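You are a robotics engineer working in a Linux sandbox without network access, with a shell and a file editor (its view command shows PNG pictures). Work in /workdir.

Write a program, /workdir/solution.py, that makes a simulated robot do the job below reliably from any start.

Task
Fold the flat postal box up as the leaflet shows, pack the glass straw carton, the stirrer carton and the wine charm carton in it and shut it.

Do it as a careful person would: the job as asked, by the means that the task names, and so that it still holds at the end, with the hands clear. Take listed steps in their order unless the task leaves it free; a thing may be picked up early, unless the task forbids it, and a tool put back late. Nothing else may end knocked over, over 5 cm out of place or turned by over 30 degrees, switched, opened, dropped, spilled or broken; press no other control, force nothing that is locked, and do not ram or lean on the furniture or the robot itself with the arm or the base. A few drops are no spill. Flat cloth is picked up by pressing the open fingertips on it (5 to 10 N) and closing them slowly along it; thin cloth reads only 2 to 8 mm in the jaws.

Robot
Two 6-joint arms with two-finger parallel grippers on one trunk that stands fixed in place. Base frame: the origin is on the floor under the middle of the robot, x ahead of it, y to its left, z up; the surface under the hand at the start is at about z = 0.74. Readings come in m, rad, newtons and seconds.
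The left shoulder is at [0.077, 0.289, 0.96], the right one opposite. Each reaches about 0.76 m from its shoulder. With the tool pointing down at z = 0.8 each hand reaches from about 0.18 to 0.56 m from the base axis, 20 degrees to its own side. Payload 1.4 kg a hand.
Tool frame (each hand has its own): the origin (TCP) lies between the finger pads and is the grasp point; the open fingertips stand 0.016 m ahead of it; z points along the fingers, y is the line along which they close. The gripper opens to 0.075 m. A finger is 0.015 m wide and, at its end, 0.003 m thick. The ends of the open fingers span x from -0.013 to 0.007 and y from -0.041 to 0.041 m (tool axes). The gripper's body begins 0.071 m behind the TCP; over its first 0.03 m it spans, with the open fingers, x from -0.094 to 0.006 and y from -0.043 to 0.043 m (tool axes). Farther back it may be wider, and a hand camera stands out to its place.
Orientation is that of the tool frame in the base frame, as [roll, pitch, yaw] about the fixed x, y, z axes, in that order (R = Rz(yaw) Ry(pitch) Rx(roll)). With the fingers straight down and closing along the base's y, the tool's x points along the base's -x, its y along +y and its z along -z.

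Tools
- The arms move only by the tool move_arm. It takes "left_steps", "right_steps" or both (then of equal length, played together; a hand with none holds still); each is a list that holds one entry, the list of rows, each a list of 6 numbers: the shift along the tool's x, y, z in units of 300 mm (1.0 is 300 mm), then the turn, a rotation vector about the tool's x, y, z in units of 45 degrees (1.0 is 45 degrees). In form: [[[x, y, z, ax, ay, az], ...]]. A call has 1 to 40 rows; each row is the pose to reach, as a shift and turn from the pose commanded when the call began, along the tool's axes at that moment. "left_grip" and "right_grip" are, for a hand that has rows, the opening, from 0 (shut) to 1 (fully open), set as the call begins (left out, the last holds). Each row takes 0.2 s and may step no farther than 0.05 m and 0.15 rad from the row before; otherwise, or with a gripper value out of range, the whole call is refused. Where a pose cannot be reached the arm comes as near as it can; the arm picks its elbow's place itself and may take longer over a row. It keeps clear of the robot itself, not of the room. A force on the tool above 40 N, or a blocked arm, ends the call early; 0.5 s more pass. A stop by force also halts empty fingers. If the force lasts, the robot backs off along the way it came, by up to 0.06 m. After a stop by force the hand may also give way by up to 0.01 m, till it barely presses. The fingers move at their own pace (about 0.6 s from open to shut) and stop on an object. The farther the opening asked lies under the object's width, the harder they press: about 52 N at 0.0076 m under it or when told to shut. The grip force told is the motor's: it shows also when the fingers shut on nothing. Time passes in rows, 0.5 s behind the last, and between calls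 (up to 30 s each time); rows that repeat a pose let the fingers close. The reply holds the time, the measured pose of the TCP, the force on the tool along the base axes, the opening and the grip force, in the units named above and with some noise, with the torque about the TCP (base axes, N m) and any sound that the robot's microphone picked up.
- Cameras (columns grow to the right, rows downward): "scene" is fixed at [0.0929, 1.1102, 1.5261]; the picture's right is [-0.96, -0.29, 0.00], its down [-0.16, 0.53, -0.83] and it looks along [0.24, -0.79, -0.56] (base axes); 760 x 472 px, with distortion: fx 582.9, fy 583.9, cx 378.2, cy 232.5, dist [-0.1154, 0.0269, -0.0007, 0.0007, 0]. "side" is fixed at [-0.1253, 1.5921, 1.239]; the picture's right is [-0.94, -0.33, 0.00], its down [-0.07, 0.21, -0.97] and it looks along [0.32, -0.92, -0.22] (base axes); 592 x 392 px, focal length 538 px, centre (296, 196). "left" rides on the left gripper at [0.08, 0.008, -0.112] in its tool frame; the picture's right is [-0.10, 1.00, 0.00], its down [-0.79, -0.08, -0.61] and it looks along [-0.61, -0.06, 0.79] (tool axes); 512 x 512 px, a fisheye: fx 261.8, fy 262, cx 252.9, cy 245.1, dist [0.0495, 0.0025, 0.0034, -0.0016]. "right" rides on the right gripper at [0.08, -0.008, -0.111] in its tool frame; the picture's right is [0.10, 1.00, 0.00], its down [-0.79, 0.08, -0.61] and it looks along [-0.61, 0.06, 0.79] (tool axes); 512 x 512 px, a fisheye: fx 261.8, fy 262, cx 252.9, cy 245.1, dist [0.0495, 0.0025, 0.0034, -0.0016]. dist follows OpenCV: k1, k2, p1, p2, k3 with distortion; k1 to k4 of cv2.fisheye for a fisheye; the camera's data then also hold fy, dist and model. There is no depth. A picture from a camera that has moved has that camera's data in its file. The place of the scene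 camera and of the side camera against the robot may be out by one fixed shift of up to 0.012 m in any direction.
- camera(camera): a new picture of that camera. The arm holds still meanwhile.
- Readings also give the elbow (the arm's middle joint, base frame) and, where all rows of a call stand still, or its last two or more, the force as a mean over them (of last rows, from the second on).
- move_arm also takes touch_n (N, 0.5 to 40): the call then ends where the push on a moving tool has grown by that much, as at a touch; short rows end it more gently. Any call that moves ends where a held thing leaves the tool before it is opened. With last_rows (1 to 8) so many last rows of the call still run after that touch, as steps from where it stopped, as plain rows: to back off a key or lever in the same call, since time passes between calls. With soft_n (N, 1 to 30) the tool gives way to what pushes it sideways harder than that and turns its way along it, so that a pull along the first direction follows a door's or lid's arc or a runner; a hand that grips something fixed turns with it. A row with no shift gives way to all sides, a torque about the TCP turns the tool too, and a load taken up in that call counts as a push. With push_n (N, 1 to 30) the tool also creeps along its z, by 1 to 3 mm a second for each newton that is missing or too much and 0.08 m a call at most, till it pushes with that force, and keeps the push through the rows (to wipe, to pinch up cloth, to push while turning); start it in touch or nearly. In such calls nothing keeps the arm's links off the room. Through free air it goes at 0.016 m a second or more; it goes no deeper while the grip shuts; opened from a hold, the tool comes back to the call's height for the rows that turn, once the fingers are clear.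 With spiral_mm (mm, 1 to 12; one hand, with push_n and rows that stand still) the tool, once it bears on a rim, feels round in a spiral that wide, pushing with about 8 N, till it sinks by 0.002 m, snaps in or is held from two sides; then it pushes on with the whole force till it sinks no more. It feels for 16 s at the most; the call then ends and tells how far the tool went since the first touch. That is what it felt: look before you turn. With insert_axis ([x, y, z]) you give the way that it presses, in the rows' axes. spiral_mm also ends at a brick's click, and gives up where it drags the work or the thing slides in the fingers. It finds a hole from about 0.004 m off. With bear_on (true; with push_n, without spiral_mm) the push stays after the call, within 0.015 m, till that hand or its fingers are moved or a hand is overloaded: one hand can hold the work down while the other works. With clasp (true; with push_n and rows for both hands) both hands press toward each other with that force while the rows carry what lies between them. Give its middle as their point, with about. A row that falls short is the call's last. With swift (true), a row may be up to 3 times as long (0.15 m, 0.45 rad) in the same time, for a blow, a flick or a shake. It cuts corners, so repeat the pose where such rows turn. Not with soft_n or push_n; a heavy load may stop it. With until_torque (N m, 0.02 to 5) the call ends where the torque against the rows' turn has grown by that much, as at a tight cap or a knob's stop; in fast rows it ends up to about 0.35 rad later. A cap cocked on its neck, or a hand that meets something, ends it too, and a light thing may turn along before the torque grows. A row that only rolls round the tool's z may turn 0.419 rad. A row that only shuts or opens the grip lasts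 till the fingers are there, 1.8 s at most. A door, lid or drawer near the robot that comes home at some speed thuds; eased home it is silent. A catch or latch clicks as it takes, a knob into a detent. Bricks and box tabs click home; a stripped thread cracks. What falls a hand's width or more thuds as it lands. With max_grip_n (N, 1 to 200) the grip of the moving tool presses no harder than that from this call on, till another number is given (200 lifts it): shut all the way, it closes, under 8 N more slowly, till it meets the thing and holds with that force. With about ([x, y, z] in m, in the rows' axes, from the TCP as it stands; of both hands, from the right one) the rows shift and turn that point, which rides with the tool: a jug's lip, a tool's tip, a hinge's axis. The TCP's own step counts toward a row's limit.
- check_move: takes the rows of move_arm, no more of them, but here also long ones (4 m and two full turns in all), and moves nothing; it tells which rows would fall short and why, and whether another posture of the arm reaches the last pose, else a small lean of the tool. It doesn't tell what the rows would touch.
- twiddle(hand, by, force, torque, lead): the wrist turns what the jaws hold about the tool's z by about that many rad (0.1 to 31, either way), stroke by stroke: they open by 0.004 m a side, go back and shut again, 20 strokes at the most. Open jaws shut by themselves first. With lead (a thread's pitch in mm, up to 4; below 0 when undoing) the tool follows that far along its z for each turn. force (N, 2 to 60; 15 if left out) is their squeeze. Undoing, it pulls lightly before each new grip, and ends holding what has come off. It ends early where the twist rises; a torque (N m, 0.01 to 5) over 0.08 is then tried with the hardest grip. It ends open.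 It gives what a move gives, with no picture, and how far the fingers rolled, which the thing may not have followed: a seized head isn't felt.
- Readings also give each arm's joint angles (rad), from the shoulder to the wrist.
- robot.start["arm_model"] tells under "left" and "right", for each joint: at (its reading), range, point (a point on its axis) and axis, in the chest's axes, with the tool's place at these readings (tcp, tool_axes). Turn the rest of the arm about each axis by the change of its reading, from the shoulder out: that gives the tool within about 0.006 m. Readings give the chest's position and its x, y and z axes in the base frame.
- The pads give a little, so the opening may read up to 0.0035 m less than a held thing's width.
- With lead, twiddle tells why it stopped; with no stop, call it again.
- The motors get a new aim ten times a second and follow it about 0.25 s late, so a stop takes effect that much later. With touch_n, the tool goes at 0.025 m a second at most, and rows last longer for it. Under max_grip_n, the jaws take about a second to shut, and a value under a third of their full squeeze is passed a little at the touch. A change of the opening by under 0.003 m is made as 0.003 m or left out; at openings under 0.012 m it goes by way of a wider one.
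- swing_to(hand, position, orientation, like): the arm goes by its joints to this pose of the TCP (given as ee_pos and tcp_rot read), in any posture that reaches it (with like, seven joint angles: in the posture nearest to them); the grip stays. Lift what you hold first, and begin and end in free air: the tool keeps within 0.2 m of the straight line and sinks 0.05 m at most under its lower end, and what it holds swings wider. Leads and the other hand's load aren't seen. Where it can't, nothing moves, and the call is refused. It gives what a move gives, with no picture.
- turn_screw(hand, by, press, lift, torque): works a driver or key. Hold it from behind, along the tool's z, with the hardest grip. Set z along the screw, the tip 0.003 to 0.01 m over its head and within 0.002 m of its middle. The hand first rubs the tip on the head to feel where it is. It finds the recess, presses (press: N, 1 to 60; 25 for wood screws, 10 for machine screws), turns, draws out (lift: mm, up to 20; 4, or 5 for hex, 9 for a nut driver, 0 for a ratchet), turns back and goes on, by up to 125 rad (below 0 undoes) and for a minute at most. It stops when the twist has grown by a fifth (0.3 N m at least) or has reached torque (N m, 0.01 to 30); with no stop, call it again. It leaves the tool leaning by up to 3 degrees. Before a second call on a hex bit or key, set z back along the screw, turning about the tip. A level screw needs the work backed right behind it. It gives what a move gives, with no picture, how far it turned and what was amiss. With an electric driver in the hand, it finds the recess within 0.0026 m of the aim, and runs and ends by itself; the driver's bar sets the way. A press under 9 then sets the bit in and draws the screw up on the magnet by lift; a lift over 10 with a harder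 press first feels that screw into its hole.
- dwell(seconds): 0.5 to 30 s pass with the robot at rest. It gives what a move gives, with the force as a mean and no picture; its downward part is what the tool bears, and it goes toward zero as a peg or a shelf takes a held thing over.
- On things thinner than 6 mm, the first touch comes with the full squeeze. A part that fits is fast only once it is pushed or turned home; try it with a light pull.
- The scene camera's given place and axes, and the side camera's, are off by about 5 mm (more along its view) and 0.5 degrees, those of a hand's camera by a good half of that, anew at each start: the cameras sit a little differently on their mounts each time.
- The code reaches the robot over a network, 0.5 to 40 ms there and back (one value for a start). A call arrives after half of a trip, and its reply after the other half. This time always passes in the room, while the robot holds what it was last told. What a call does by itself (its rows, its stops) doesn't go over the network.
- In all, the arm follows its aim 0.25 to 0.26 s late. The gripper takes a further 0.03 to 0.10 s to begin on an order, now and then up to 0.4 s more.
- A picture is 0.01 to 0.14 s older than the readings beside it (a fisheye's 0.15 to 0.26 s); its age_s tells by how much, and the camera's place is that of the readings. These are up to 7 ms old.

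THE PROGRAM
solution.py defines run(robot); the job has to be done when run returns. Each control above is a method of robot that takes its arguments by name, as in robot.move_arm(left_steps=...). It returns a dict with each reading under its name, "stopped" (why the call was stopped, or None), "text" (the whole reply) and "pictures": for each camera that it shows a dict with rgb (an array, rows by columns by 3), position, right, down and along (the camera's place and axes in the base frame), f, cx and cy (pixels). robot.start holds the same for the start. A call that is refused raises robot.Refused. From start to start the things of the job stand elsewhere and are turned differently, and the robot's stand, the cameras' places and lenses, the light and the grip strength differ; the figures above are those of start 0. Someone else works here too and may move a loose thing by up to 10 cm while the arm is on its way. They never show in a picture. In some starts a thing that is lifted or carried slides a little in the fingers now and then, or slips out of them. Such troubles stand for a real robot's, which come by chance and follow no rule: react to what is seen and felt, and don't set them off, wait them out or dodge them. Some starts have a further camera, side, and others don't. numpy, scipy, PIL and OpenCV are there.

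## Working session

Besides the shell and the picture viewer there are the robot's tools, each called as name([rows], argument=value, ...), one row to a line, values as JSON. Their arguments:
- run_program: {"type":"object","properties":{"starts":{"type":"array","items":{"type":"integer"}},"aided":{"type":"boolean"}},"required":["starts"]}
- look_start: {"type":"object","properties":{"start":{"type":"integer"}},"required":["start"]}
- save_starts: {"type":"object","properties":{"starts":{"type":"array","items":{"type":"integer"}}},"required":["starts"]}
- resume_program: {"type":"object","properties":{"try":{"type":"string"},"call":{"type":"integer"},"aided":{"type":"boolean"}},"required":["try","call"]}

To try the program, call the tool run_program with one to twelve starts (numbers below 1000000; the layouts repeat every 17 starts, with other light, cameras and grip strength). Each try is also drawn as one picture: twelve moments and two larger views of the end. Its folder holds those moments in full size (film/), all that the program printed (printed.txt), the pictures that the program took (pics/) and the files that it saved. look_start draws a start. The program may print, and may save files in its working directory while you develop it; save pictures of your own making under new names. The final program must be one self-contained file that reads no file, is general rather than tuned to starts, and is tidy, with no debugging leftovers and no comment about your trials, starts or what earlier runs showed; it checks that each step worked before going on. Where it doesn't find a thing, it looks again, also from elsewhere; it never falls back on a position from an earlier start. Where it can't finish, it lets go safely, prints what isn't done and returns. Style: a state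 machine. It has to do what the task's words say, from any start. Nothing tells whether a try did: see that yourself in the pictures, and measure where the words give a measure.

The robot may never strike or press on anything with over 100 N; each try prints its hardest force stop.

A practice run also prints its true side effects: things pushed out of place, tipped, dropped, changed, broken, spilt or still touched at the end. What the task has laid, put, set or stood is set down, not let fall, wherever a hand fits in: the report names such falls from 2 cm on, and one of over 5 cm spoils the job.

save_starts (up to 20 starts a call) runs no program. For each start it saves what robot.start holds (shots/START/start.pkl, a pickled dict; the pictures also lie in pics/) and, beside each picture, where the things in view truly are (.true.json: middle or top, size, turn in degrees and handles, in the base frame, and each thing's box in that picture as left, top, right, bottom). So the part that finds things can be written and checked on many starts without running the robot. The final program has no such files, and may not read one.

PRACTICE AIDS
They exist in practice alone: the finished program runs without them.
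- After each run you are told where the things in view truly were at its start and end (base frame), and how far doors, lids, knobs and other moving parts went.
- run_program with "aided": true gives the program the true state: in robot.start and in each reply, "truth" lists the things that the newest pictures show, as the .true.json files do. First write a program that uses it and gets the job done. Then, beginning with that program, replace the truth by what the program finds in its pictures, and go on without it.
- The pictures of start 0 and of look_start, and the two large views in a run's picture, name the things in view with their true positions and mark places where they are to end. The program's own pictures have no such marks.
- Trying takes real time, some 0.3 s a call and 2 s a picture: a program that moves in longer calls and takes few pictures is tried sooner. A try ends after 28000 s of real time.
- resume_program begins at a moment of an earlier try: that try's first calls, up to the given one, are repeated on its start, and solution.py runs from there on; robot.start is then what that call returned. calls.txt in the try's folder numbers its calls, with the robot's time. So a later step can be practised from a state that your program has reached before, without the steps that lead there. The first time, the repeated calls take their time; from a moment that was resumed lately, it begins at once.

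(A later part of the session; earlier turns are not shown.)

```bash
cd /workdir/src; cat e_motion.py f_planner.py
```

```text
# ======================================================================== motion

PARK = {hand: Way([0.37, 0.08 + 0.31 * side, 1.03], about(Y, -20) @ DOWN) for hand, side in SIDE.items()}


def rows_between(start, end):
    """Commanded poses from start to end, each within what one row may do."""
    change = inverse(start) @ end
    shift, turn = change[:3, 3], rotation_vector(change[:3, :3])
    count = int(max(norm(shift) / 0.048, norm(turn) / 0.145)) + 1
    return [start @ nudge(np.r_[shift, turn] * (k + 1) / count) for k in range(count)]


def row_of(change):
    return np.r_[change[:3, 3] / 0.3, rotation_vector(change[:3, :3]) / (np.pi / 4)].tolist()


class Hands:
    """Moves the two arms: round what stands on the table, and against the card with a given force."""

    def __init__(self, robot, scene):
        self.robot, self.scene, self.arms = robot, scene, scene.arms
        self.time, self.heard = robot.start['time'], ''
        self.random = np.random.default_rng(0)

    def __getitem__(self, hand):
        return self.arms[hand]

    def call(self, control, **arguments):
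        try:
            reply = getattr(self.robot, control)(**arguments)
        except self.robot.Refused as refusal:
            raise Trouble(f'{control} was refused: {refusal}') from refusal
        self.time = reply['time']
        self.heard += str(reply.get('heard', ''))
        for arm in self.arms.values():
            arm.read(reply)
        return reply

    def wait(self, seconds):
        self.call('dwell', seconds=seconds)

    def picture(self, camera):
        return self.robot.camera(camera=camera)['pictures'][camera]

    def move(self, paths, grips=None, step=0.025, turn=0.1, sense=None, **options):
        """Take each hand through its list of ways; `grips` are openings that are set as the move begins."""
        commands = {}
        for hand, ways in paths.items():
            arm, poses = self[hand], [self[hand].command]
            for goal in ways:
                for way in arm.way.steps_to(goal, step, turn):
                    poses += rows_between(poses[-1], arm.aim(way, sense))
            commands[hand] = poses[1:]
        self.play(commands, grips or {}, options)

    def play(self, commands, grips, options):
        """Send commanded poses to the robot. A panel that leaves the jaws is no reason to stop."""
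        while commands:
            count = max(map(len, commands.values()))
            commands = {hand: poses + poses[-1:] * (count - len(poses)) for hand, poses in commands.items()}
            arguments, done = dict(options), min(count, 40)
            for hand, poses in commands.items():
                arguments[hand + '_steps'] = [[row_of(row) for row in inverse(self[hand].command) @ poses[:done]]]
                self[hand].command = poses[done - 1]
                if hand in grips:
                    self[hand].grip = grips[hand]
                    arguments[hand + '_grip'] = grips[hand] / WIDE
            reply, grips = self.call('move_arm', **arguments), {}
            stopped = reply['stopped'] or ''
            if 'left the tool' in stopped and not self.scene.carried:
                done = min(int(re.search(r'row (\d+)', stopped)[1]), done) - 1
                commands = {hand: commands[hand][done:] if hand in commands else [arm.command]
                            for hand, arm in self.arms.items()}
                for hand, arm in self.arms.items():
                    arm.command, arm.adrift = arm.reading, True
                    commands[hand][:1] = rows_between(arm.reading, commands[hand][0])
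                continue
            self.check(reply)
            commands = {hand: poses[done:] for hand, poses in commands.items() if done < count}

    def check(self, reply):
        """Raise Trouble if the call was stopped or an arm fell well short of a row."""
        if reply['stopped']:
            for arm in self.arms.values():
                arm.forget_aim()
            raise Trouble(reply['stopped'])
        for shift, turn in re.findall(r'short by ([\d.]+) m and ([\d.]+) rad', reply['text']):
            for arm in self.arms.values():
                arm.adrift = True
            if float(shift) > 0.02 or float(turn) > 0.12:
                raise Trouble('an arm fell short of its way')

    def grip(self, hand, opening, force=200):
        self.play({hand: [self[hand].command] * 3}, {hand: opening}, {'max_grip_n': force})

    def settle(self, hand):
        """Give the arm its aim outright, since shifts from an unknown command would keep its error."""
        arm = self[hand]
        command = arm.aim(arm.way)
        like = np.insert(arm.joints, 2, 0).tolist()
        orientation = Rotation.from_matrix(command[:3, :3]).as_euler('xyz').tolist()
        reply = self.call('swing_to', hand=hand, position=command[:3, 3].tolist(), orientation=orientation, like=like)
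        arm.command, arm.adrift = command, False
        self.check(reply)

    def route(self, hand, goal, opening):
        """Ways to the goal that keep clear of the box, the other arm and everything else."""
        scene, start = self.scene, self[hand].way
        other, panels = self[OTHER[hand]].balls, scene.box @ panel_poses(scene.angles)

        def clearance(joints):
            balls, radii = arm_balls(hand, joints, opening), RADII
            between_arms = apart(balls, other) - 0.015
            if scene.carried:
                load = apply(links_at(hand, joints).tool, scene.carried.balls)
                balls, radii = np.hstack([balls, load]), np.r_[RADII, [0.015] * load.shape[1]]
            gaps = np.minimum(panel_gaps(balls, panels).min(1), np.minimum(scene.room.gaps(balls), balls[..., 2] - TABLE))
            return np.minimum((gaps - radii).min(1), between_arms), balls[:, 0]

        def raised(way, shift):
            return np.clip(solve_arm(hand, way.shifted(shift).tool)[0], LIMITS[0] + 0.08, LIMITS[1] - 0.08)

        def detours():
            yield []
            park = raised(PARK[hand], NOTHING)
            for height in (0.05, 0.11, 0.18):
                first, last = raised(start, UP * height), raised(goal, UP * height)
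                yield from ([first], [last], [first, last], [first, park, last])
            for k in range(150):
                shifts = self.random.normal([0, 0.04 * SIDE[hand], 0.1], 0.06, (2, 3))
                yield [raised(start, shifts[0])] + [park] * (k % 2) + [raised(goal, shifts[1])]

        ends = solve_arm(hand, np.array([start.tool, goal.tool]))[0]
        end_gaps, end_tips = clearance(ends)
        for detour in detours():
            corners, path = [ends[0], *detour, ends[1]], []
            for a, b in zip(corners, corners[1:]):
                count = int(np.abs((b - a) * [1.5, 1.5, 1.3, 1, 1, 0.6]).max() / 0.07) + 1
                path += list(np.linspace(a, b, count + 1)[1:])
            gaps, tips = clearance(np.array(path))
            needed = np.minimum(0.022, (end_gaps + 0.2 * cdist(tips, end_tips)).min(1)) - 0.003
            if (gaps >= needed).all():
                tools = links_at(hand, np.array(path)).tool
                return [Way(apply(tool, goal.at), tool[:3, :3], at=goal.at) for tool in tools]
        raise Trouble(f'there is no free way for the {hand} arm')

    def travel(self, hand, goal, opening=None):
        arm = self[hand]
        if opening is not None and opening < arm.grip:
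            self.grip(hand, opening)
        grips = {} if opening in (None, arm.grip) else {hand: opening}
        ways = self.route(hand, goal, max(arm.opening, opening or 0))
        self.move({hand: ways}, grips, step=0.04, turn=0.14)
        if arm.adrift:
            self.settle(hand)

    def park(self, hand):
        if norm(self[hand].way.tool - PARK[hand].tool).max() > 0.002:
            self.travel(hand, PARK[hand])

    def press(self, hand, way):
        """Come down on a way from above, gently, and then push with its force."""
        above = [way.shifted(UP * height) for height in (0.012, 0.005, 0.001)]
        self.move({hand: above + [way.pushing(-UP * 3), way]})

    def lift(self, hand, height=0.06):
        way = self[hand].way.shifted()
        self.move({hand: [way, way, way.shifted(UP * height)]})

    def follow(self, hand, stops, leeway, step=0.008):
        """Go through the stops, and make up for the arm's give by up to `leeway` along each of the box's axes."""
        arm, axes, ahead = self[hand], self.scene.box[:3, :3], np.zeros(3)
        for stop in stops:
            most = np.array(leeway(stop))
            for attempt in range(5):
                ahead = np.clip(ahead, -most, most)
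                grips = {} if stop.opening == arm.grip else {hand: stop.opening}
                self.move({hand: [stop.way.adjusted(axes @ ahead)]}, grips, step=step)
                error = (arm.point - stop.way.point) @ axes
                ahead -= 0.7 * error
                if norm(error[most > 0.01]) < 0.004 + 0.001 * attempt:
                    break

    def push_round(self, hand, stops, name, step=0.006, keep=0.6, most=8):
        """Turn a panel through the stops, in steps from where the hand has got to, with the force that it takes.

        Returns whether the hand came to the end without slipping off.
        """
        arm, ways = self[hand], [stop.way for stop in stops]
        normals = [self.scene.box[:3, :3] @ hinge(name, stop.angles).normal for stop in stops]
        marks = np.cumsum([0] + [norm(b.point - apply(a.tool, b.at)) for a, b in zip(ways, ways[1:])])
        end = marks[-1]

        def place(distance):
            position = np.interp(distance, marks, np.arange(len(ways)))
            i = min(int(position), len(ways) - 2)
            share = position - i
            return ways[i].toward(ways[i + 1], share), unit(normals[i] * (1 - share) + normals[i + 1] * share)

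        aim, extra, offset = 0, 0, NOTHING
        for count in range(int(end / step * 1.6) + 12):
            way, normal = place(aim)
            before, after = place(min(aim, end - 0.002) - 0.004)[0], place(aim + 0.002)[0]
            tangent = unit(after.point - apply(before.tool, after.at))
            sense = (solve_arm(hand, after.tool)[0] - solve_arm(hand, before.tool)[0]) / 0.002 if count else None
            self.move({hand: [way.adjusted(offset, normal * extra)]}, step=step * 1.5, sense=sense)
            lag = (way.point - arm.point) @ tangent
            aside = arm.point - way.point + lag * tangent
            if norm(aside) > 0.016 or lag < -0.025:
                return False
            if aim == end and lag < 0.003:
                return True
            if count:
                stiffness = 1 / ((jacobian(hand, arm.joints)[:, :3] @ normal) ** 2 / STIFFNESS).sum()
                extra = np.clip(extra + 0.6 * max(200, stiffness) * lag, -3, most)
            offset, aim = aside * keep, min(max(aim - lag, 0) + step, end)
        return False


# ======================================================================== the planner
# A step offers each hand many options, as stops in the box's frame. The planner picks those that
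# the arms reach and that leave the most room, and finds a better place for the box if there are none.

Stop = namedtuple('Stop', 'phase way opening angles')
Option = namedtuple('Option', 'merit touch stops detail', defaults=[None])
Fits = namedtuple('Fits', 'numbers merits rooms shares balls')
Plan = namedtuple('Plan', 'score worker holder')
LEAST_ROOM, AMPLE_ROOM = 0.003, 0.02
THINGS = 'things'


def rating(merits, rooms):
    return np.where(rooms > LEAST_ROOM, merits + np.minimum(rooms / AMPLE_ROOM, 1), -np.inf)


class Stance:
    """An option that a hand has taken up; `share` is the part of the forces that the arm is strong enough for."""

    def __init__(self, hand, option, share):
        self.hand, self.option, self.share = hand, option, share

    def path(self, scene):
        """The stops by their phase, for the box as it is now."""
        path = defaultdict(list)
        for stop in self.option.stops(scene.angles):
            way = stop.way.adjusted(NOTHING, stop.way.force * (self.share - 1)).within(scene.box)
            path[stop.phase].append(stop._replace(way=way))
        return path


def ways_of(*phases):
    return [stop.way for stops in phases for stop in stops]


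class Choices:
    """The options of one hand in which its gripper clears the box, as arrays over option and stop."""

    def __init__(self, options, angles, presses=False):
        paths = [list(option.stops(angles)) for option in options]

        def table(value):
            return np.array([[value(stop) for stop in path] for path in paths])

        tools, openings = table(lambda stop: stop.way.tool), table(lambda stop: stop.opening)
        poses, wrenches = table(lambda stop: panel_poses(stop.angles)), table(lambda stop: stop.way.wrench)
        balls = gripper_balls(tools, openings)
        gaps = panel_gaps(balls.astype(np.float32), poses.astype(np.float32)).min(1) - GRIPPER[:, 3]
        touched = np.array([[name in option.touch for name in PANELS] for option in options])
        gaps[..., :FINGERS] += np.where(touched, 1, 0.004)[..., None]
        rooms = np.minimum(gaps.min((1, 2)), (balls[..., 2] - GRIPPER[:, 3])[..., FINGERS:].min((1, 2)))
        kept = np.flatnonzero(rooms > LEAST_ROOM)
        self.options, self.presses = [options[number] for number in kept], presses
        self.merits, self.rooms = np.array([option.merit for option in self.options]), rooms[kept]
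        self.tools, self.openings, self.poses, self.wrenches = tools[kept], openings[kept], poses[kept], wrenches[kept]
        self.together = np.array([stop.phase not in ('above', 'alone') for stop in paths[0]])
        self.among_things = THINGS in options[0].touch

    def hopes(self, hand, boxes):
        """For poses of the box, a rating that no option passes there."""
        stops = np.unique(np.linspace(0, self.together.sum() - 1, 4).astype(int))
        margins = solve_arm(hand, boxes[:, None, None] @ self.tools[:, self.together][:, stops])[1].min(2)
        return rating(self.merits, np.minimum(self.rooms, 0.1 * margins)).max(1, initial=-np.inf)

    def fits(self, hand, box, room, most):
        """The best options with the box at that pose, the very best first."""
        joints, margins = solve_arm(hand, box @ self.tools)
        numbers = np.flatnonzero(0.1 * margins.min(1) > LEAST_ROOM)
        joints, merits, shares = joints[numbers], self.merits[numbers], np.ones(len(numbers))
        wrenches = self.wrenches[numbers] @ np.kron(np.eye(2), box[:3, :3].T)
        jacobians = jacobian(hand, joints)
        gives = (jacobians @ wrenches[..., None])[..., 0] / STIFFNESS
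        if self.presses:
            shares = np.minimum(1, 0.1 / norm(gives[:, 1, None] @ jacobians[:, 1, :, :3])[:, 0])
            merits = merits + 2 * (shares - 1)
        loaded = joints + gives * shares[:, None, None]
        rooms = np.minimum(self.rooms[numbers], 0.1 * np.minimum(margins[numbers], limit_margin(loaded)).min(1))
        best = np.argsort(-rating(merits, rooms))[:most]
        numbers, joints, loaded = numbers[best], joints[best], loaded[best]

        balls = arm_balls(hand, joints, self.openings[numbers])
        links = slice(len(GRIPPER), len(GRIPPER) + 3)
        around = room.gaps(balls) - RADII
        around[..., :FINGERS] += 1 if self.among_things else 0.004
        beyond_edge = np.where(balls[..., 0, 2] < TABLE + 0.008, room.behind_edge(balls[..., 0, :]), 1)
        to_panels = panel_gaps(balls[..., links, :], box @ self.poses[numbers]).min(2) - RADII[links]
        over_table = (balls[..., 2] - RADII - TABLE)[..., FINGERS:]
        rooms = np.min([rooms[best], beyond_edge.min(1)] + [g.min((1, 2)) for g in (around, to_panels, over_table)], 0)

        hardest = norm(self.wrenches[..., :3]).sum(0).argmax()
        pushing = arm_balls(hand, loaded[:, [hardest]], self.openings[numbers][:, [hardest]])
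        balls = np.concatenate([balls[:, self.together], pushing], 1)
        ratings = rating(merits[best], rooms)
        order = np.argsort(-ratings)[:np.isfinite(ratings).sum()]
        return Fits(numbers[order], merits[best][order], rooms[order], shares[best][order], balls[order])

    def stance(self, hand, fits, index):
        return Stance(hand, self.options[fits.numbers[index]], fits.shares[index])


class Step:
    """The choices of the working hand and of the one that holds the box, and the place that suits them best."""

    def __init__(self, work, hold=None, home=None, hands=tuple(SIDE), in_line=0):
        self.work, self.hold, self.home, self.hands, self.in_line = work, hold, home, hands, in_line

    def hopes(self, boxes):
        return np.max([self.work.hopes(hand, boxes) + (self.hold.hopes(OTHER[hand], boxes) if self.hold else 1)
                       for hand in self.hands], 0)

    def plan(self, box, room, least=-np.inf):
        """The best plan that scores more than `least`, or None."""
        best = None
        for hand in self.hands:
            workers = self.work.fits(hand, box, room, 40)
            if len(workers.numbers):
                plans = self.pairs(hand, workers, box, room, least) if self.hold else self.alone(hand, workers)
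                for plan in plans:
                    if plan.score > least:
                        best, least = plan, plan.score
        return best

    def alone(self, hand, workers):
        yield Plan(rating(workers.merits, workers.rooms)[0] + 1, self.work.stance(hand, workers, 0), None)

    def pairs(self, hand, workers, box, room, least):
        """Ever better plans in which the other hand holds the box, clear of the working one."""
        holders = self.hold.fits(OTHER[hand], box, room, 300)
        hopes, sideways = rating(holders.merits, holders.rooms), self.hold.tools[holders.numbers, 1, 1, 3]
        for index, score in enumerate(rating(workers.merits, workers.rooms)):
            offsets = self.in_line * np.abs(sideways - self.work.tools[workers.numbers[index], -1, 1, 3])
            for first in range(0, len(hopes), 20):
                if score + hopes[first] <= least:
                    break
                part = slice(first, first + 20)
                spare = apart(holders.balls[part], workers.balls[index, ::-2]).min(1) - 0.02
                scores = score + rating(holders.merits[part], np.minimum(holders.rooms[part], spare)) - offsets[part]
                if scores.max() > least:
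                    least = scores.max()
                    yield Plan(least, self.work.stance(hand, workers, index),
                               self.hold.stance(OTHER[hand], holders, first + scores.argmax()))


def places_between(start, goals, count=25):
    change = goals - start
    change[..., 2] = wrap(change[..., 2])
    return start + change[..., None, :] * np.linspace(0, 1, count)[:, None]


class Ground:
    """The places to which the box can be slid."""

    def __init__(self, scene):
        self.room, self.outline, self.here = scene.room, outline_points(scene.angles), place_of(scene.box)
        self.margin = min(0.02, self.clearance(self.here) - 0.003)

    def clearance(self, places):
        boxes = on_table(places)
        floor = apply(boxes, np.c_[PANELS['floor'].outline, np.zeros(4)])
        return np.minimum(self.room.gaps(apply(boxes, self.outline)).min(-1), self.room.behind_edge(floor).min(-1))

    def stations(self, home):
        """Free places round `home`, the nearest first."""
        shifts = product(np.arange(-8, 9) * 0.025, np.arange(-14, 9) * 0.025, np.arange(-180, 180, 12))
        places = np.array(list(shifts)) + home
        places = places[self.clearance(places) > 0.02]
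        return places[np.argsort(effort(home, places))]

    def path_to(self, goal):
        """Places on a free way to the goal, straight or round one corner; None if there is no such way."""
        corners = np.vstack([(self.here + places_between(self.here, goal)[-1]) / 2, self.stations(goal)])
        corners = corners[np.argsort(effort(self.here, corners) + effort(goal, corners), kind='stable')]
        for some in np.array_split(corners[:3000], 30):
            paths = np.hstack([places_between(self.here, some, 15), places_between(goal, some, 15)[:, -2::-1]])
            free = self.clearance(paths).min(1) > self.margin
            if free.any():
                return paths[free.argmax()]
        return None


def better_place(step, scene, least):
    """The way to a place where the step scores more than `least`, after a charge for being far from its home."""
    ground, best = Ground(scene), None
    places = ground.stations(step.home)
    for some in np.array_split(places[:1500], 10):
        charges = 4 * effort(step.home, some)
        hopes = step.hopes(on_table(some)) - charges if len(some) else []
        for index in np.argsort(hopes)[::-1][:8]:
            plan = hopes[index] > least and step.plan(on_table(some[index]), scene.room, least + charges[index])
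            path = ground.path_to(some[index]) if plan else None
            if path is not None:
                best, least = path, plan.score - charges[index] + 0.05
        if best is not None and least > 1 - charges.max():
            break
    return best


def best_slide(choices, places, scene):
    """The grip in which one hand takes the box farthest along the places, and the places that it gets to."""
    slides = []
    for hand in SIDE:
        fits = choices.fits(hand, scene.box, scene.room, 20)
        for index, number in enumerate(fits.numbers):
            joints, margins = solve_arm(hand, on_table(places)[:, None] @ choices.tools[number])
            gaps = (scene.room.gaps(arm_balls(hand, joints, choices.openings[number])) - RADII).min(-1)
            rooms = np.minimum.accumulate(np.minimum(0.1 * margins, gaps).min(1))
            count = np.count_nonzero(rooms > 2 * LEAST_ROOM)
            if count > 2:
                score = 6 * count / len(places) + rating(fits.merits[index], min(fits.rooms[index], rooms[count - 1]))
                slides.append((score, choices.stance(hand, fits, index), places[:count]))
    if not slides:
        raise Trouble('no hand can slide the box')
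    return max(slides, key=lambda slide: slide[0])[1:]
```

```bash
cd /workdir/src; cat h_job.py
```

```text
# ======================================================================== the job

UNDONE = {'survey': 'the blank was not found', 'fold_sides': 'the sides are not folded up',
          'fold_ears': 'the ears are not folded in', 'fold_front': 'the front wall is not rolled over the ears',
          'latch_front': 'its tabs are not home', 'fold_wings': "the lid's wings are not folded",
          'fold_back': 'the back wall is not raised', 'fold_flap': "the lid's flap is not folded",
          'pack': 'the cartons are not all packed', 'shut': 'the lid is not shut', 'finish': 'the hands are not clear'}


class Job:
    """The state machine. Each state checks what is seen, does one step if need be, and names the next state."""

    def __init__(self, robot):
        self.scene = Scene(robot.start)
        self.hands = Hands(robot, self.scene)
        self.eyes = Eyes(self.hands, self.scene)
        self.tracker, self.tries = self.scene.tracker, Counter()
        self.stage, self.last_step, self.handled = self.survey, None, ()

    @property
    def angles(self):
        return self.scene.angles

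    # ---- the states

    def survey(self):
        self.eyes.survey()
        return self.fold_sides

    def fold_sides(self):
        name = min(SIDES, key=self.angles.get)
        if self.angles[name] > 84:
            return self.fold_ears
        if max(self.angles[name] for name in SIDES) < 45:
            self.make_handle()
        elif self.too_low(name, 17):
            self.lift_edge(name)
        else:
            self.sweep(name)
        return self.fold_sides

    def fold_ears(self):
        for name in EARS:
            if self.angles[name] < 88:
                self.bend(name, partial(ear_bending, name))
                return self.fold_ears
        return self.fold_front

    def fold_front(self):
        if self.angles['front'] > 80 and self.angles['top'] + self.angles['inner'] > 165:
            return self.latch_front
        if self.angles['front'] < 9:
            self.bend('front', front_tipping)
        else:
            self.roll_front()
        return self.fold_front

    def latch_front(self):
        presses = self.tries['seating the front wall']
        if presses and self.hands.heard.count('click') >= 2 or presses > 2:
            return self.fold_wings
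        self.seat_front()
        return self.fold_front

    def fold_wings(self):
        for name in WINGS:
            if self.angles[name] < 90:
                step = self.lift_edge if self.too_low(name, 17) else self.sweep
                step(name)
                return self.fold_wings
        return self.fold_back

    def fold_back(self):
        if self.angles['back'] > 25:
            return self.fold_flap
        self.raise_back()
        return self.fold_back

    def fold_flap(self):
        if self.angles['flap'] > 75:
            return self.pack
        self.bend('flap', flap_bending)
        return self.fold_flap

    def pack(self):
        for carton in self.scene.cartons:
            if carton.pose is None:
                self.eyes.find_carton(carton)
            if not carton.packed:
                self.pack_carton(carton)
                return self.pack
        return self.shut

    def shut(self):
        if self.angles['back'] + self.angles['lid'] > 173:
            return self.finish
        self.shut_lid()
        return self.shut

    def finish(self):
        for hand in SIDE:
            self.hands.park(hand)

    def recover(self):
        """Let go, get clear and see anew what the last step has done."""
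        self.count('getting over troubles', 30)
        self.get_clear()
        if self.stage != self.survey:
            self.tracker.expect({name: self.angles[name] + self.angles['inner'] * (name == 'top') for name in self.handled})
            if self.tracker.lost:
                self.eyes.find_box()
            self.eyes.inspect()
        self.handled = ()
        return self.stage

    def give_up(self):
        with suppress(Trouble):
            self.get_clear()
            self.finish()
        names = list(UNDONE)
        print('Not done:', '; '.join(UNDONE[name] for name in names[names.index(self.stage.__name__):]) + '.')

    def run(self):
        state = self.survey
        while state:
            if state.__name__ in UNDONE:
                self.stage = state
            try:
                state = state()
            except Trouble as trouble:
                print(f'In state {state.__name__}: {trouble}.')
                state = self.give_up if isinstance(trouble, Hopeless) else self.recover

    # ---- what all steps share

    def count(self, what, most):
        self.tries[what] += 1
        if self.tries[what] > most:
            raise Hopeless(f'{what} did not work')

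    def too_low(self, name, least):
        """Whether a panel's edge has to be lifted further before a finger gets under it."""
        if self.last_step in (f'folding {name}', f'bending {name}'):
            return self.angles[name] < least + 9
        return self.angles[name] < least - 0.8 * max(self.tries[f'lifting {name}'] - 3, 0)

    def begin(self, what, most, make_step, handled):
        """Plan a step and take up its stances; returns the plan, the working hand and its path."""
        self.count(what, most)
        plan = self.prepare(make_step)
        hand, path = self.engage(plan)
        self.last_step, self.handled = what, handled
        return plan, hand, path

    def get_clear(self):
        """Set down what is carried, let go of the card and draw the hands back from it."""
        scene, hands = self.scene, self.hands
        for hand, arm in scene.arms.items():
            if scene.carried and arm.grip == 0 and arm.opening > 0.01:
                self.put_back(hand)
            if (panel_gaps(gripper_balls(arm.tool, arm.opening), scene.panels).min() < 0.03 or arm.point[2] < TABLE + 0.05):
                way = way_of(arm.tool)
                hands.move({hand: [way.shifted(UP * 0.002)]})
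                if arm.opening > arm.grip + 0.001 or arm.opening > 0.03:
                    hands.grip(hand, min(arm.opening + 0.022, WIDE))
                hands.move({hand: [way.withdrawn(0.03), way.withdrawn(0.04).shifted(UP * 0.05)]}, step=0.015)
        if scene.carried:
            scene.carried.carton.pose, scene.carried = None, None

    def prepare(self, make_step):
        """Plan a step; slide the box to a better place first if it cannot be done well where the box lies."""
        for slides_left in (3, 2, 1, 0):
            step = make_step(self.angles)
            plan = step.plan(self.scene.box, self.scene.room)
            worth = plan.score - 4 * effort(step.home, place_of(self.scene.box)) if plan else -np.inf
            if worth > 0.7 or not slides_left or max(self.angles[name] for name in SIDES) < 45:
                break
            places = better_place(step, self.scene, worth + 0.4)
            if places is None:
                break
            self.slide(places)
        if not plan:
            raise Trouble('the arms do not reach the box')
        return plan

    def hover(self, stance):
        """Go to the first stop of a stance and look from there; returns its path for what was seen."""
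        first = next(iter(stance.path(self.scene).values()))[0]
        self.hands.travel(stance.hand, first.way, first.opening)
        self.eyes.confirm(stance.hand)
        return stance.path(self.scene)

    def engage(self, plan):
        """Set the holding hand on the box, if there is one, and bring the working one over its work."""
        if plan.holder:
            self.hands.park(plan.worker.hand)
            self.hands.press(plan.holder.hand, self.hover(plan.holder)['hold'][0].way)
        else:
            self.hands.park(OTHER[plan.worker.hand])
        return plan.worker.hand, self.hover(plan.worker)

    def release(self, plan, expected):
        """Take the holding hand off, and see to what angles the panels have sprung back."""
        if plan.holder:
            self.hands.lift(plan.holder.hand)
        self.handled = ()
        self.tracker.expect(expected)
        self.eyes.inspect()

    def take(self, hand, path, force=200):
        self.hands.move({hand: ways_of(path['near'])}, step=0.012)
        self.hands.grip(hand, 0, force)
        if not 0.0008 < self.hands[hand].opening < 0.005:
            raise Trouble('the jaws missed the card')

    def let_go(self, hand, path):
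        self.hands.move({hand: ways_of(path['ease'])}, step=0.012)
        self.hands.grip(hand, path['ease'][0].opening)
        self.hands.move({hand: ways_of(path['leave'])}, step=0.015)

    # ---- the steps

    def slide(self, places):
        self.count('sliding the box', 30)
        stance, places = best_slide(side_grips(self.angles), places, self.scene)
        hand, path = self.engage(Plan(0, stance, None))
        self.take(hand, path)
        grip = path['near'][0].way.within(inverse(self.scene.box))
        ways = [grip.within(box) for box in on_table(places)]
        try:
            self.hands.move({hand: [way.shifted(UP * 0.003) for way in ways[1:]] + ways[-1:]}, step=0.015, turn=0.08)
        finally:
            self.tracker.put(place_of(self.hands[hand].tool @ inverse(grip.tool)))
        self.hands.grip(hand, path['near'][0].opening)
        self.hands.move({hand: [ways[-1].withdrawn(0.05)]})
        self.release(Plan(0, stance, None), {stance.option.detail: self.angles[stance.option.detail]})

    def make_handle(self):
        """Stand one side up where the blank lies, so that the box can be taken by it."""
        def ease(name):
            steps = edge_lifting(name, self.angles), side_bending(name, {**self.angles, name: 20})
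            plans = [step.plan(self.scene.box, self.scene.room) for step in steps]
            return sum(plan.score if plan else -5 for plan in plans) + self.angles[name] / 5

        name = max(SIDES, key=ease)
        if self.too_low(name, 18.5):
            self.lift_edge(name)
        else:
            self.bend(name, partial(side_bending, name))

    def lift_edge(self, name):
        plan, hand, _ = self.begin(f'lifting {name}', 14, partial(edge_lifting, name), [name])
        hands, lift, rest = self.hands, plan.worker.option.detail, max(self.angles[name], 0)

        def way(*arguments, **more):
            return lift.way(inside, *arguments, **more).within(self.scene.box)

        inside = lift.inside(0.069, rest)
        above = [way(-2.4, WIDE).shifted(UP * height) for height in (0.012, 0.005, 0.001)]
        hands.move({hand: above + [way(-2.4, WIDE, 2, -1), way(-2.4, WIDE, 14, -2)]})
        hands.grip(hand, 0, 5)
        if hands[hand].opening > 0.05:
            inside = lift.inside(hands[hand].opening, rest)
            for count, (angle, roll, opening, up) in enumerate(lift.rows(inside, rest)):
                pull = np.interp(angle, [25, 50], [6, 1.8])
                hands.move({hand: [way(roll, opening, 24 * plan.worker.share, up, pull)]}, {hand: 0},
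                           max_grip_n=11 + 0.4 * (count % 2))
                if hands[hand].opening < opening - 0.012:
                    hands.grip(hand, 0.9 * WIDE)
                    break
            else:
                hands.wait(3)
        else:
            angle, roll = rest, -2.4
        hands.move({hand: [way(roll, WIDE, 3)]}, {hand: WIDE}, max_grip_n=200)
        hands.move({hand: [way(roll, WIDE), way(roll / 2, WIDE).shifted(UP * 0.06)]})
        self.release(plan, {name: max(rest_after(angle), rest)})

    def sweep(self, name):
        plan, hand, path = self.begin(f'folding {name}', 5, partial(sweeping, name), with_children(name))
        hands, expected = self.hands, {part: self.angles[part] for part in with_children(name)}
        hands.move({hand: ways_of(path['near'], path['work'][:1])}, step=0.008)
        if not hands.push_round(hand, path['work'], name):
            hands.lift(hand)
        else:
            if path['bear']:
                self.bear_down(hand, name, ways_of(path['bear']))
            else:
                hands.wait(6)
            back = [stop.way.shifted() for stop in path['work'][-2::-1] if stop.angles[name] > 90 - 10 * (name in WINGS)]
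            hands.move({hand: back + [back[-1].shifted(UP * 0.06)]})
            expected = {**dict.fromkeys(expected, -37), name: 91 if name in SIDES else 99}
        self.release(plan, expected)

    def bear_down(self, hand, name, ways):
        """Keep a side folded over for a while, with the force that keeps the fingertip on the last way."""
        crease, outward, _, _ = hinge(name, {})

        def angle(point):
            lever = apply(inverse(self.scene.box), point) - crease
            return azimuth([lever @ outward, lever[2]]) % 360

        share, end = 0.9, self.hands.time + 11
        self.hands.move({hand: ways[:1]}, step=0.008)
        while self.hands.time < end:
            self.hands.move({hand: [ways[-1].pushing(ways[-1].force * share)]})
            share = np.clip(share + 0.04 * (angle(ways[-1].point) + 3 - angle(self.hands[hand].point)), 0.3, 1.25)

    def bend(self, name, make_step):
        plan, hand, path = self.begin(f'bending {name}', 6, make_step, [name])
        self.take(hand, path)
        self.hands.move({hand: ways_of(path['work'])}, step=0.012, turn=0.08)
        self.hands.wait(8)
        self.let_go(hand, path)
        self.release(plan, {name: path['leave'][0].angles[name]})

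    def roll_front(self):
        plan, hand, path = self.begin('rolling the front wall', 4, rolling, ['front', 'top'])
        hands = self.hands
        for stop in path['near'] + path['work']:
            hands.move({hand: [stop.way]}, {hand: stop.opening}, step=0.008)
        hands.follow(hand, path['roll'], lambda stop: (0 if stop.way.torque.any() else 0.025, 0.008, 0.025), 0.005)
        last, box = path['roll'][-1].way.within(inverse(self.scene.box)), self.scene.box

        def astride(opening):
            at = TIP - Y * np.sign(last.axes[0, 1]) * opening / 2
            return Way([-0.0781, last.point[1], 0.003], last.axes, -UP * 5, at).within(box)

        hands.move({hand: [astride(0.04)]}, step=0.005)
        hands.lift(plan.holder.hand, 0.03)
        for opening in (0.03, 0.02, 0.012):
            hands.move({hand: [astride(opening)]}, {hand: opening}, step=0.005)
        for force in (20, 30):
            hands.grip(hand, 0, force)
        hands.wait(3)
        all_layers = 0.006 < hands[hand].opening < 0.013
        hands.move({hand: [Way(hands[hand].point + UP * 0.002, hands[hand].way.axes, at=hands[hand].way.at)]})
        hands.grip(hand, 0.016)
        hands.grip(hand, 0.05)
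        hands.lift(hand, 0.085)
        self.tracker.put(place_of(box) + box[:3, 0] * 0.005)
        if all_layers:
            self.tracker.assume({'top': 80, 'inner': 100, 'ear_lf': 90, 'ear_rf': 90})
            self.release(plan._replace(holder=None), {'front': 90})
        if self.angles['front'] < 80 or not all_layers:
            self.release(plan._replace(holder=None), {'front': 50, 'top': 15, 'ear_lf': 95, 'ear_rf': 95})

    def seat_front(self):
        plan, hand, path = self.begin('seating the front wall', 6, seating, ['front'])
        self.hands.press(hand, path['hold'][0].way)
        self.hands.wait(2)
        self.hands.lift(hand)
        self.tracker.assume({'top': 86, 'inner': 94}, 1)
        self.release(plan, {'front': 90})

    def raise_back(self):
        plan, hand, path = self.begin('raising the back wall', 5, back_raising, ['back', 'lid'])
        self.take(hand, path, 12)
        if self.hands.push_round(hand, path['work'], 'back', step=0.015, keep=0.8, most=4):
            self.hands.wait(6)
        self.let_go(hand, path)
        self.release(plan, {'back': 33, 'lid': -1})

    def pack_carton(self, carton):
        self.count(f'packing the {carton.name}', 5)
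        scene, hands = self.scene, self.hands
        choices = picking(carton, carton_grips(carton), scene).work
        fits = {hand: choices.fits(hand, scene.box, scene.room, 30) for hand in SIDE}
        ratings = {hand: rating(fit.merits, fit.rooms) for hand, fit in fits.items()}
        hand = max(SIDE, key=lambda hand: ratings[hand].max(initial=-np.inf))
        grips = [(choices.options[number].detail, score - 1) for number, score in zip(fits[hand].numbers, ratings[hand])]
        if not grips:
            raise Trouble(f'no hand reaches the {carton.name}')
        plan = self.prepare(partial(placing, hand, carton, grips, [carton.slot]))
        grip = plan.worker.option.detail
        hands.park(OTHER[hand])
        hands.travel(hand, grip.within(carton.pose).shifted(UP * 0.08), min(carton.size[1] + 0.024, WIDE))
        self.eyes.confirm_carton(hand, carton)
        way = grip.within(carton.pose)
        hands.move({hand: [way.shifted(UP * 0.03), way.shifted(UP * 0.012)]})
        hands.move({hand: [way]}, step=0.004)
        hands.grip(hand, 0, 20)
        if abs(hands[hand].opening - carton.size[1]) > 0.005:
            raise Trouble(f'the jaws missed the {carton.name}')
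        scene.pick_up(carton, grip)
        hands.move({hand: [way.shifted(UP * 0.01), way.shifted(UP * 0.08)]}, step=0.015)
        path = plan.worker.path(scene)
        hands.travel(hand, path['hover'][0].way)
        scene.see_grip(self.eyes.confirm(hand))
        self.set_down(hand, plan.worker.path(scene)['work'][0].way.tool @ inverse(grip.tool))
        self.eyes.inspect_cartons([other for other in scene.cartons if other.packed or other is carton])

    def set_down(self, hand, goal):
        """Lower the carried carton to that pose till it rests, and let it go."""
        (carton, grip, _), hands = self.scene.carried, self.hands
        way = grip.within(goal)
        hands.move({hand: [way.shifted(UP * height) for height in (0.08, 0.04, 0.008)]}, step=0.012)
        hands.move({hand: [way, way.pushing(-UP * 3)]}, step=0.004)
        carton.pose, self.scene.carried = goal, None
        hands.grip(hand, carton.size[1] + 0.005)
        hands.move({hand: [way.shifted(UP * 0.03), way.shifted(UP * 0.08)]}, step=0.012)

    def put_back(self, hand):
        carton, grip, _ = self.scene.carried
        self.hands.move({hand: [way_of(self.hands[hand].tool).shifted(UP * 0.04)]})
        self.hands.travel(hand, grip.within(carton.pose).shifted(UP * 0.08))
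        self.set_down(hand, carton.pose)
        self.scene.note_cartons()

    def shut_lid(self):
        for hand in SIDE:
            self.hands.grip(hand, max(self.hands[hand].grip, 0.022))
        plan, hand, path = self.begin('shutting the lid', 4, shutting, ['back', 'lid', 'flap'])
        hands, guide = self.hands, plan.holder.hand
        hands.move({hand: ways_of(path['near'], path['work'][:1])}, step=0.008)
        hands.follow(hand, path['work'][1:], lambda stop: (0.012, 0.01, 0.012), 0.01)
        hands.follow(hand, path['tuck'], lambda stop: (0.012, 0.01, 0.025))
        way, away = hands[guide].way, -self.scene.box[:3, 0]
        shifts = NOTHING, UP * 0.004, UP * 0.01 + away * 0.02, UP * 0.04 + away * 0.06
        hands.move({guide: [way.shifted(shift) for shift in shifts]}, step=0.01)
        hands.follow(hand, path['alone'], lambda stop: (0.012, 0.01, 0.025))
        hands.move({hand: [path['alone'][-1].way.pushing(-UP * 9)]})
        hands.wait(5)
        hands.lift(hand, 0.1)
        self.release(plan._replace(holder=None), {'back': 88, 'lid': 93, 'flap': 87})


def run(robot):
    Job(robot).run()
```

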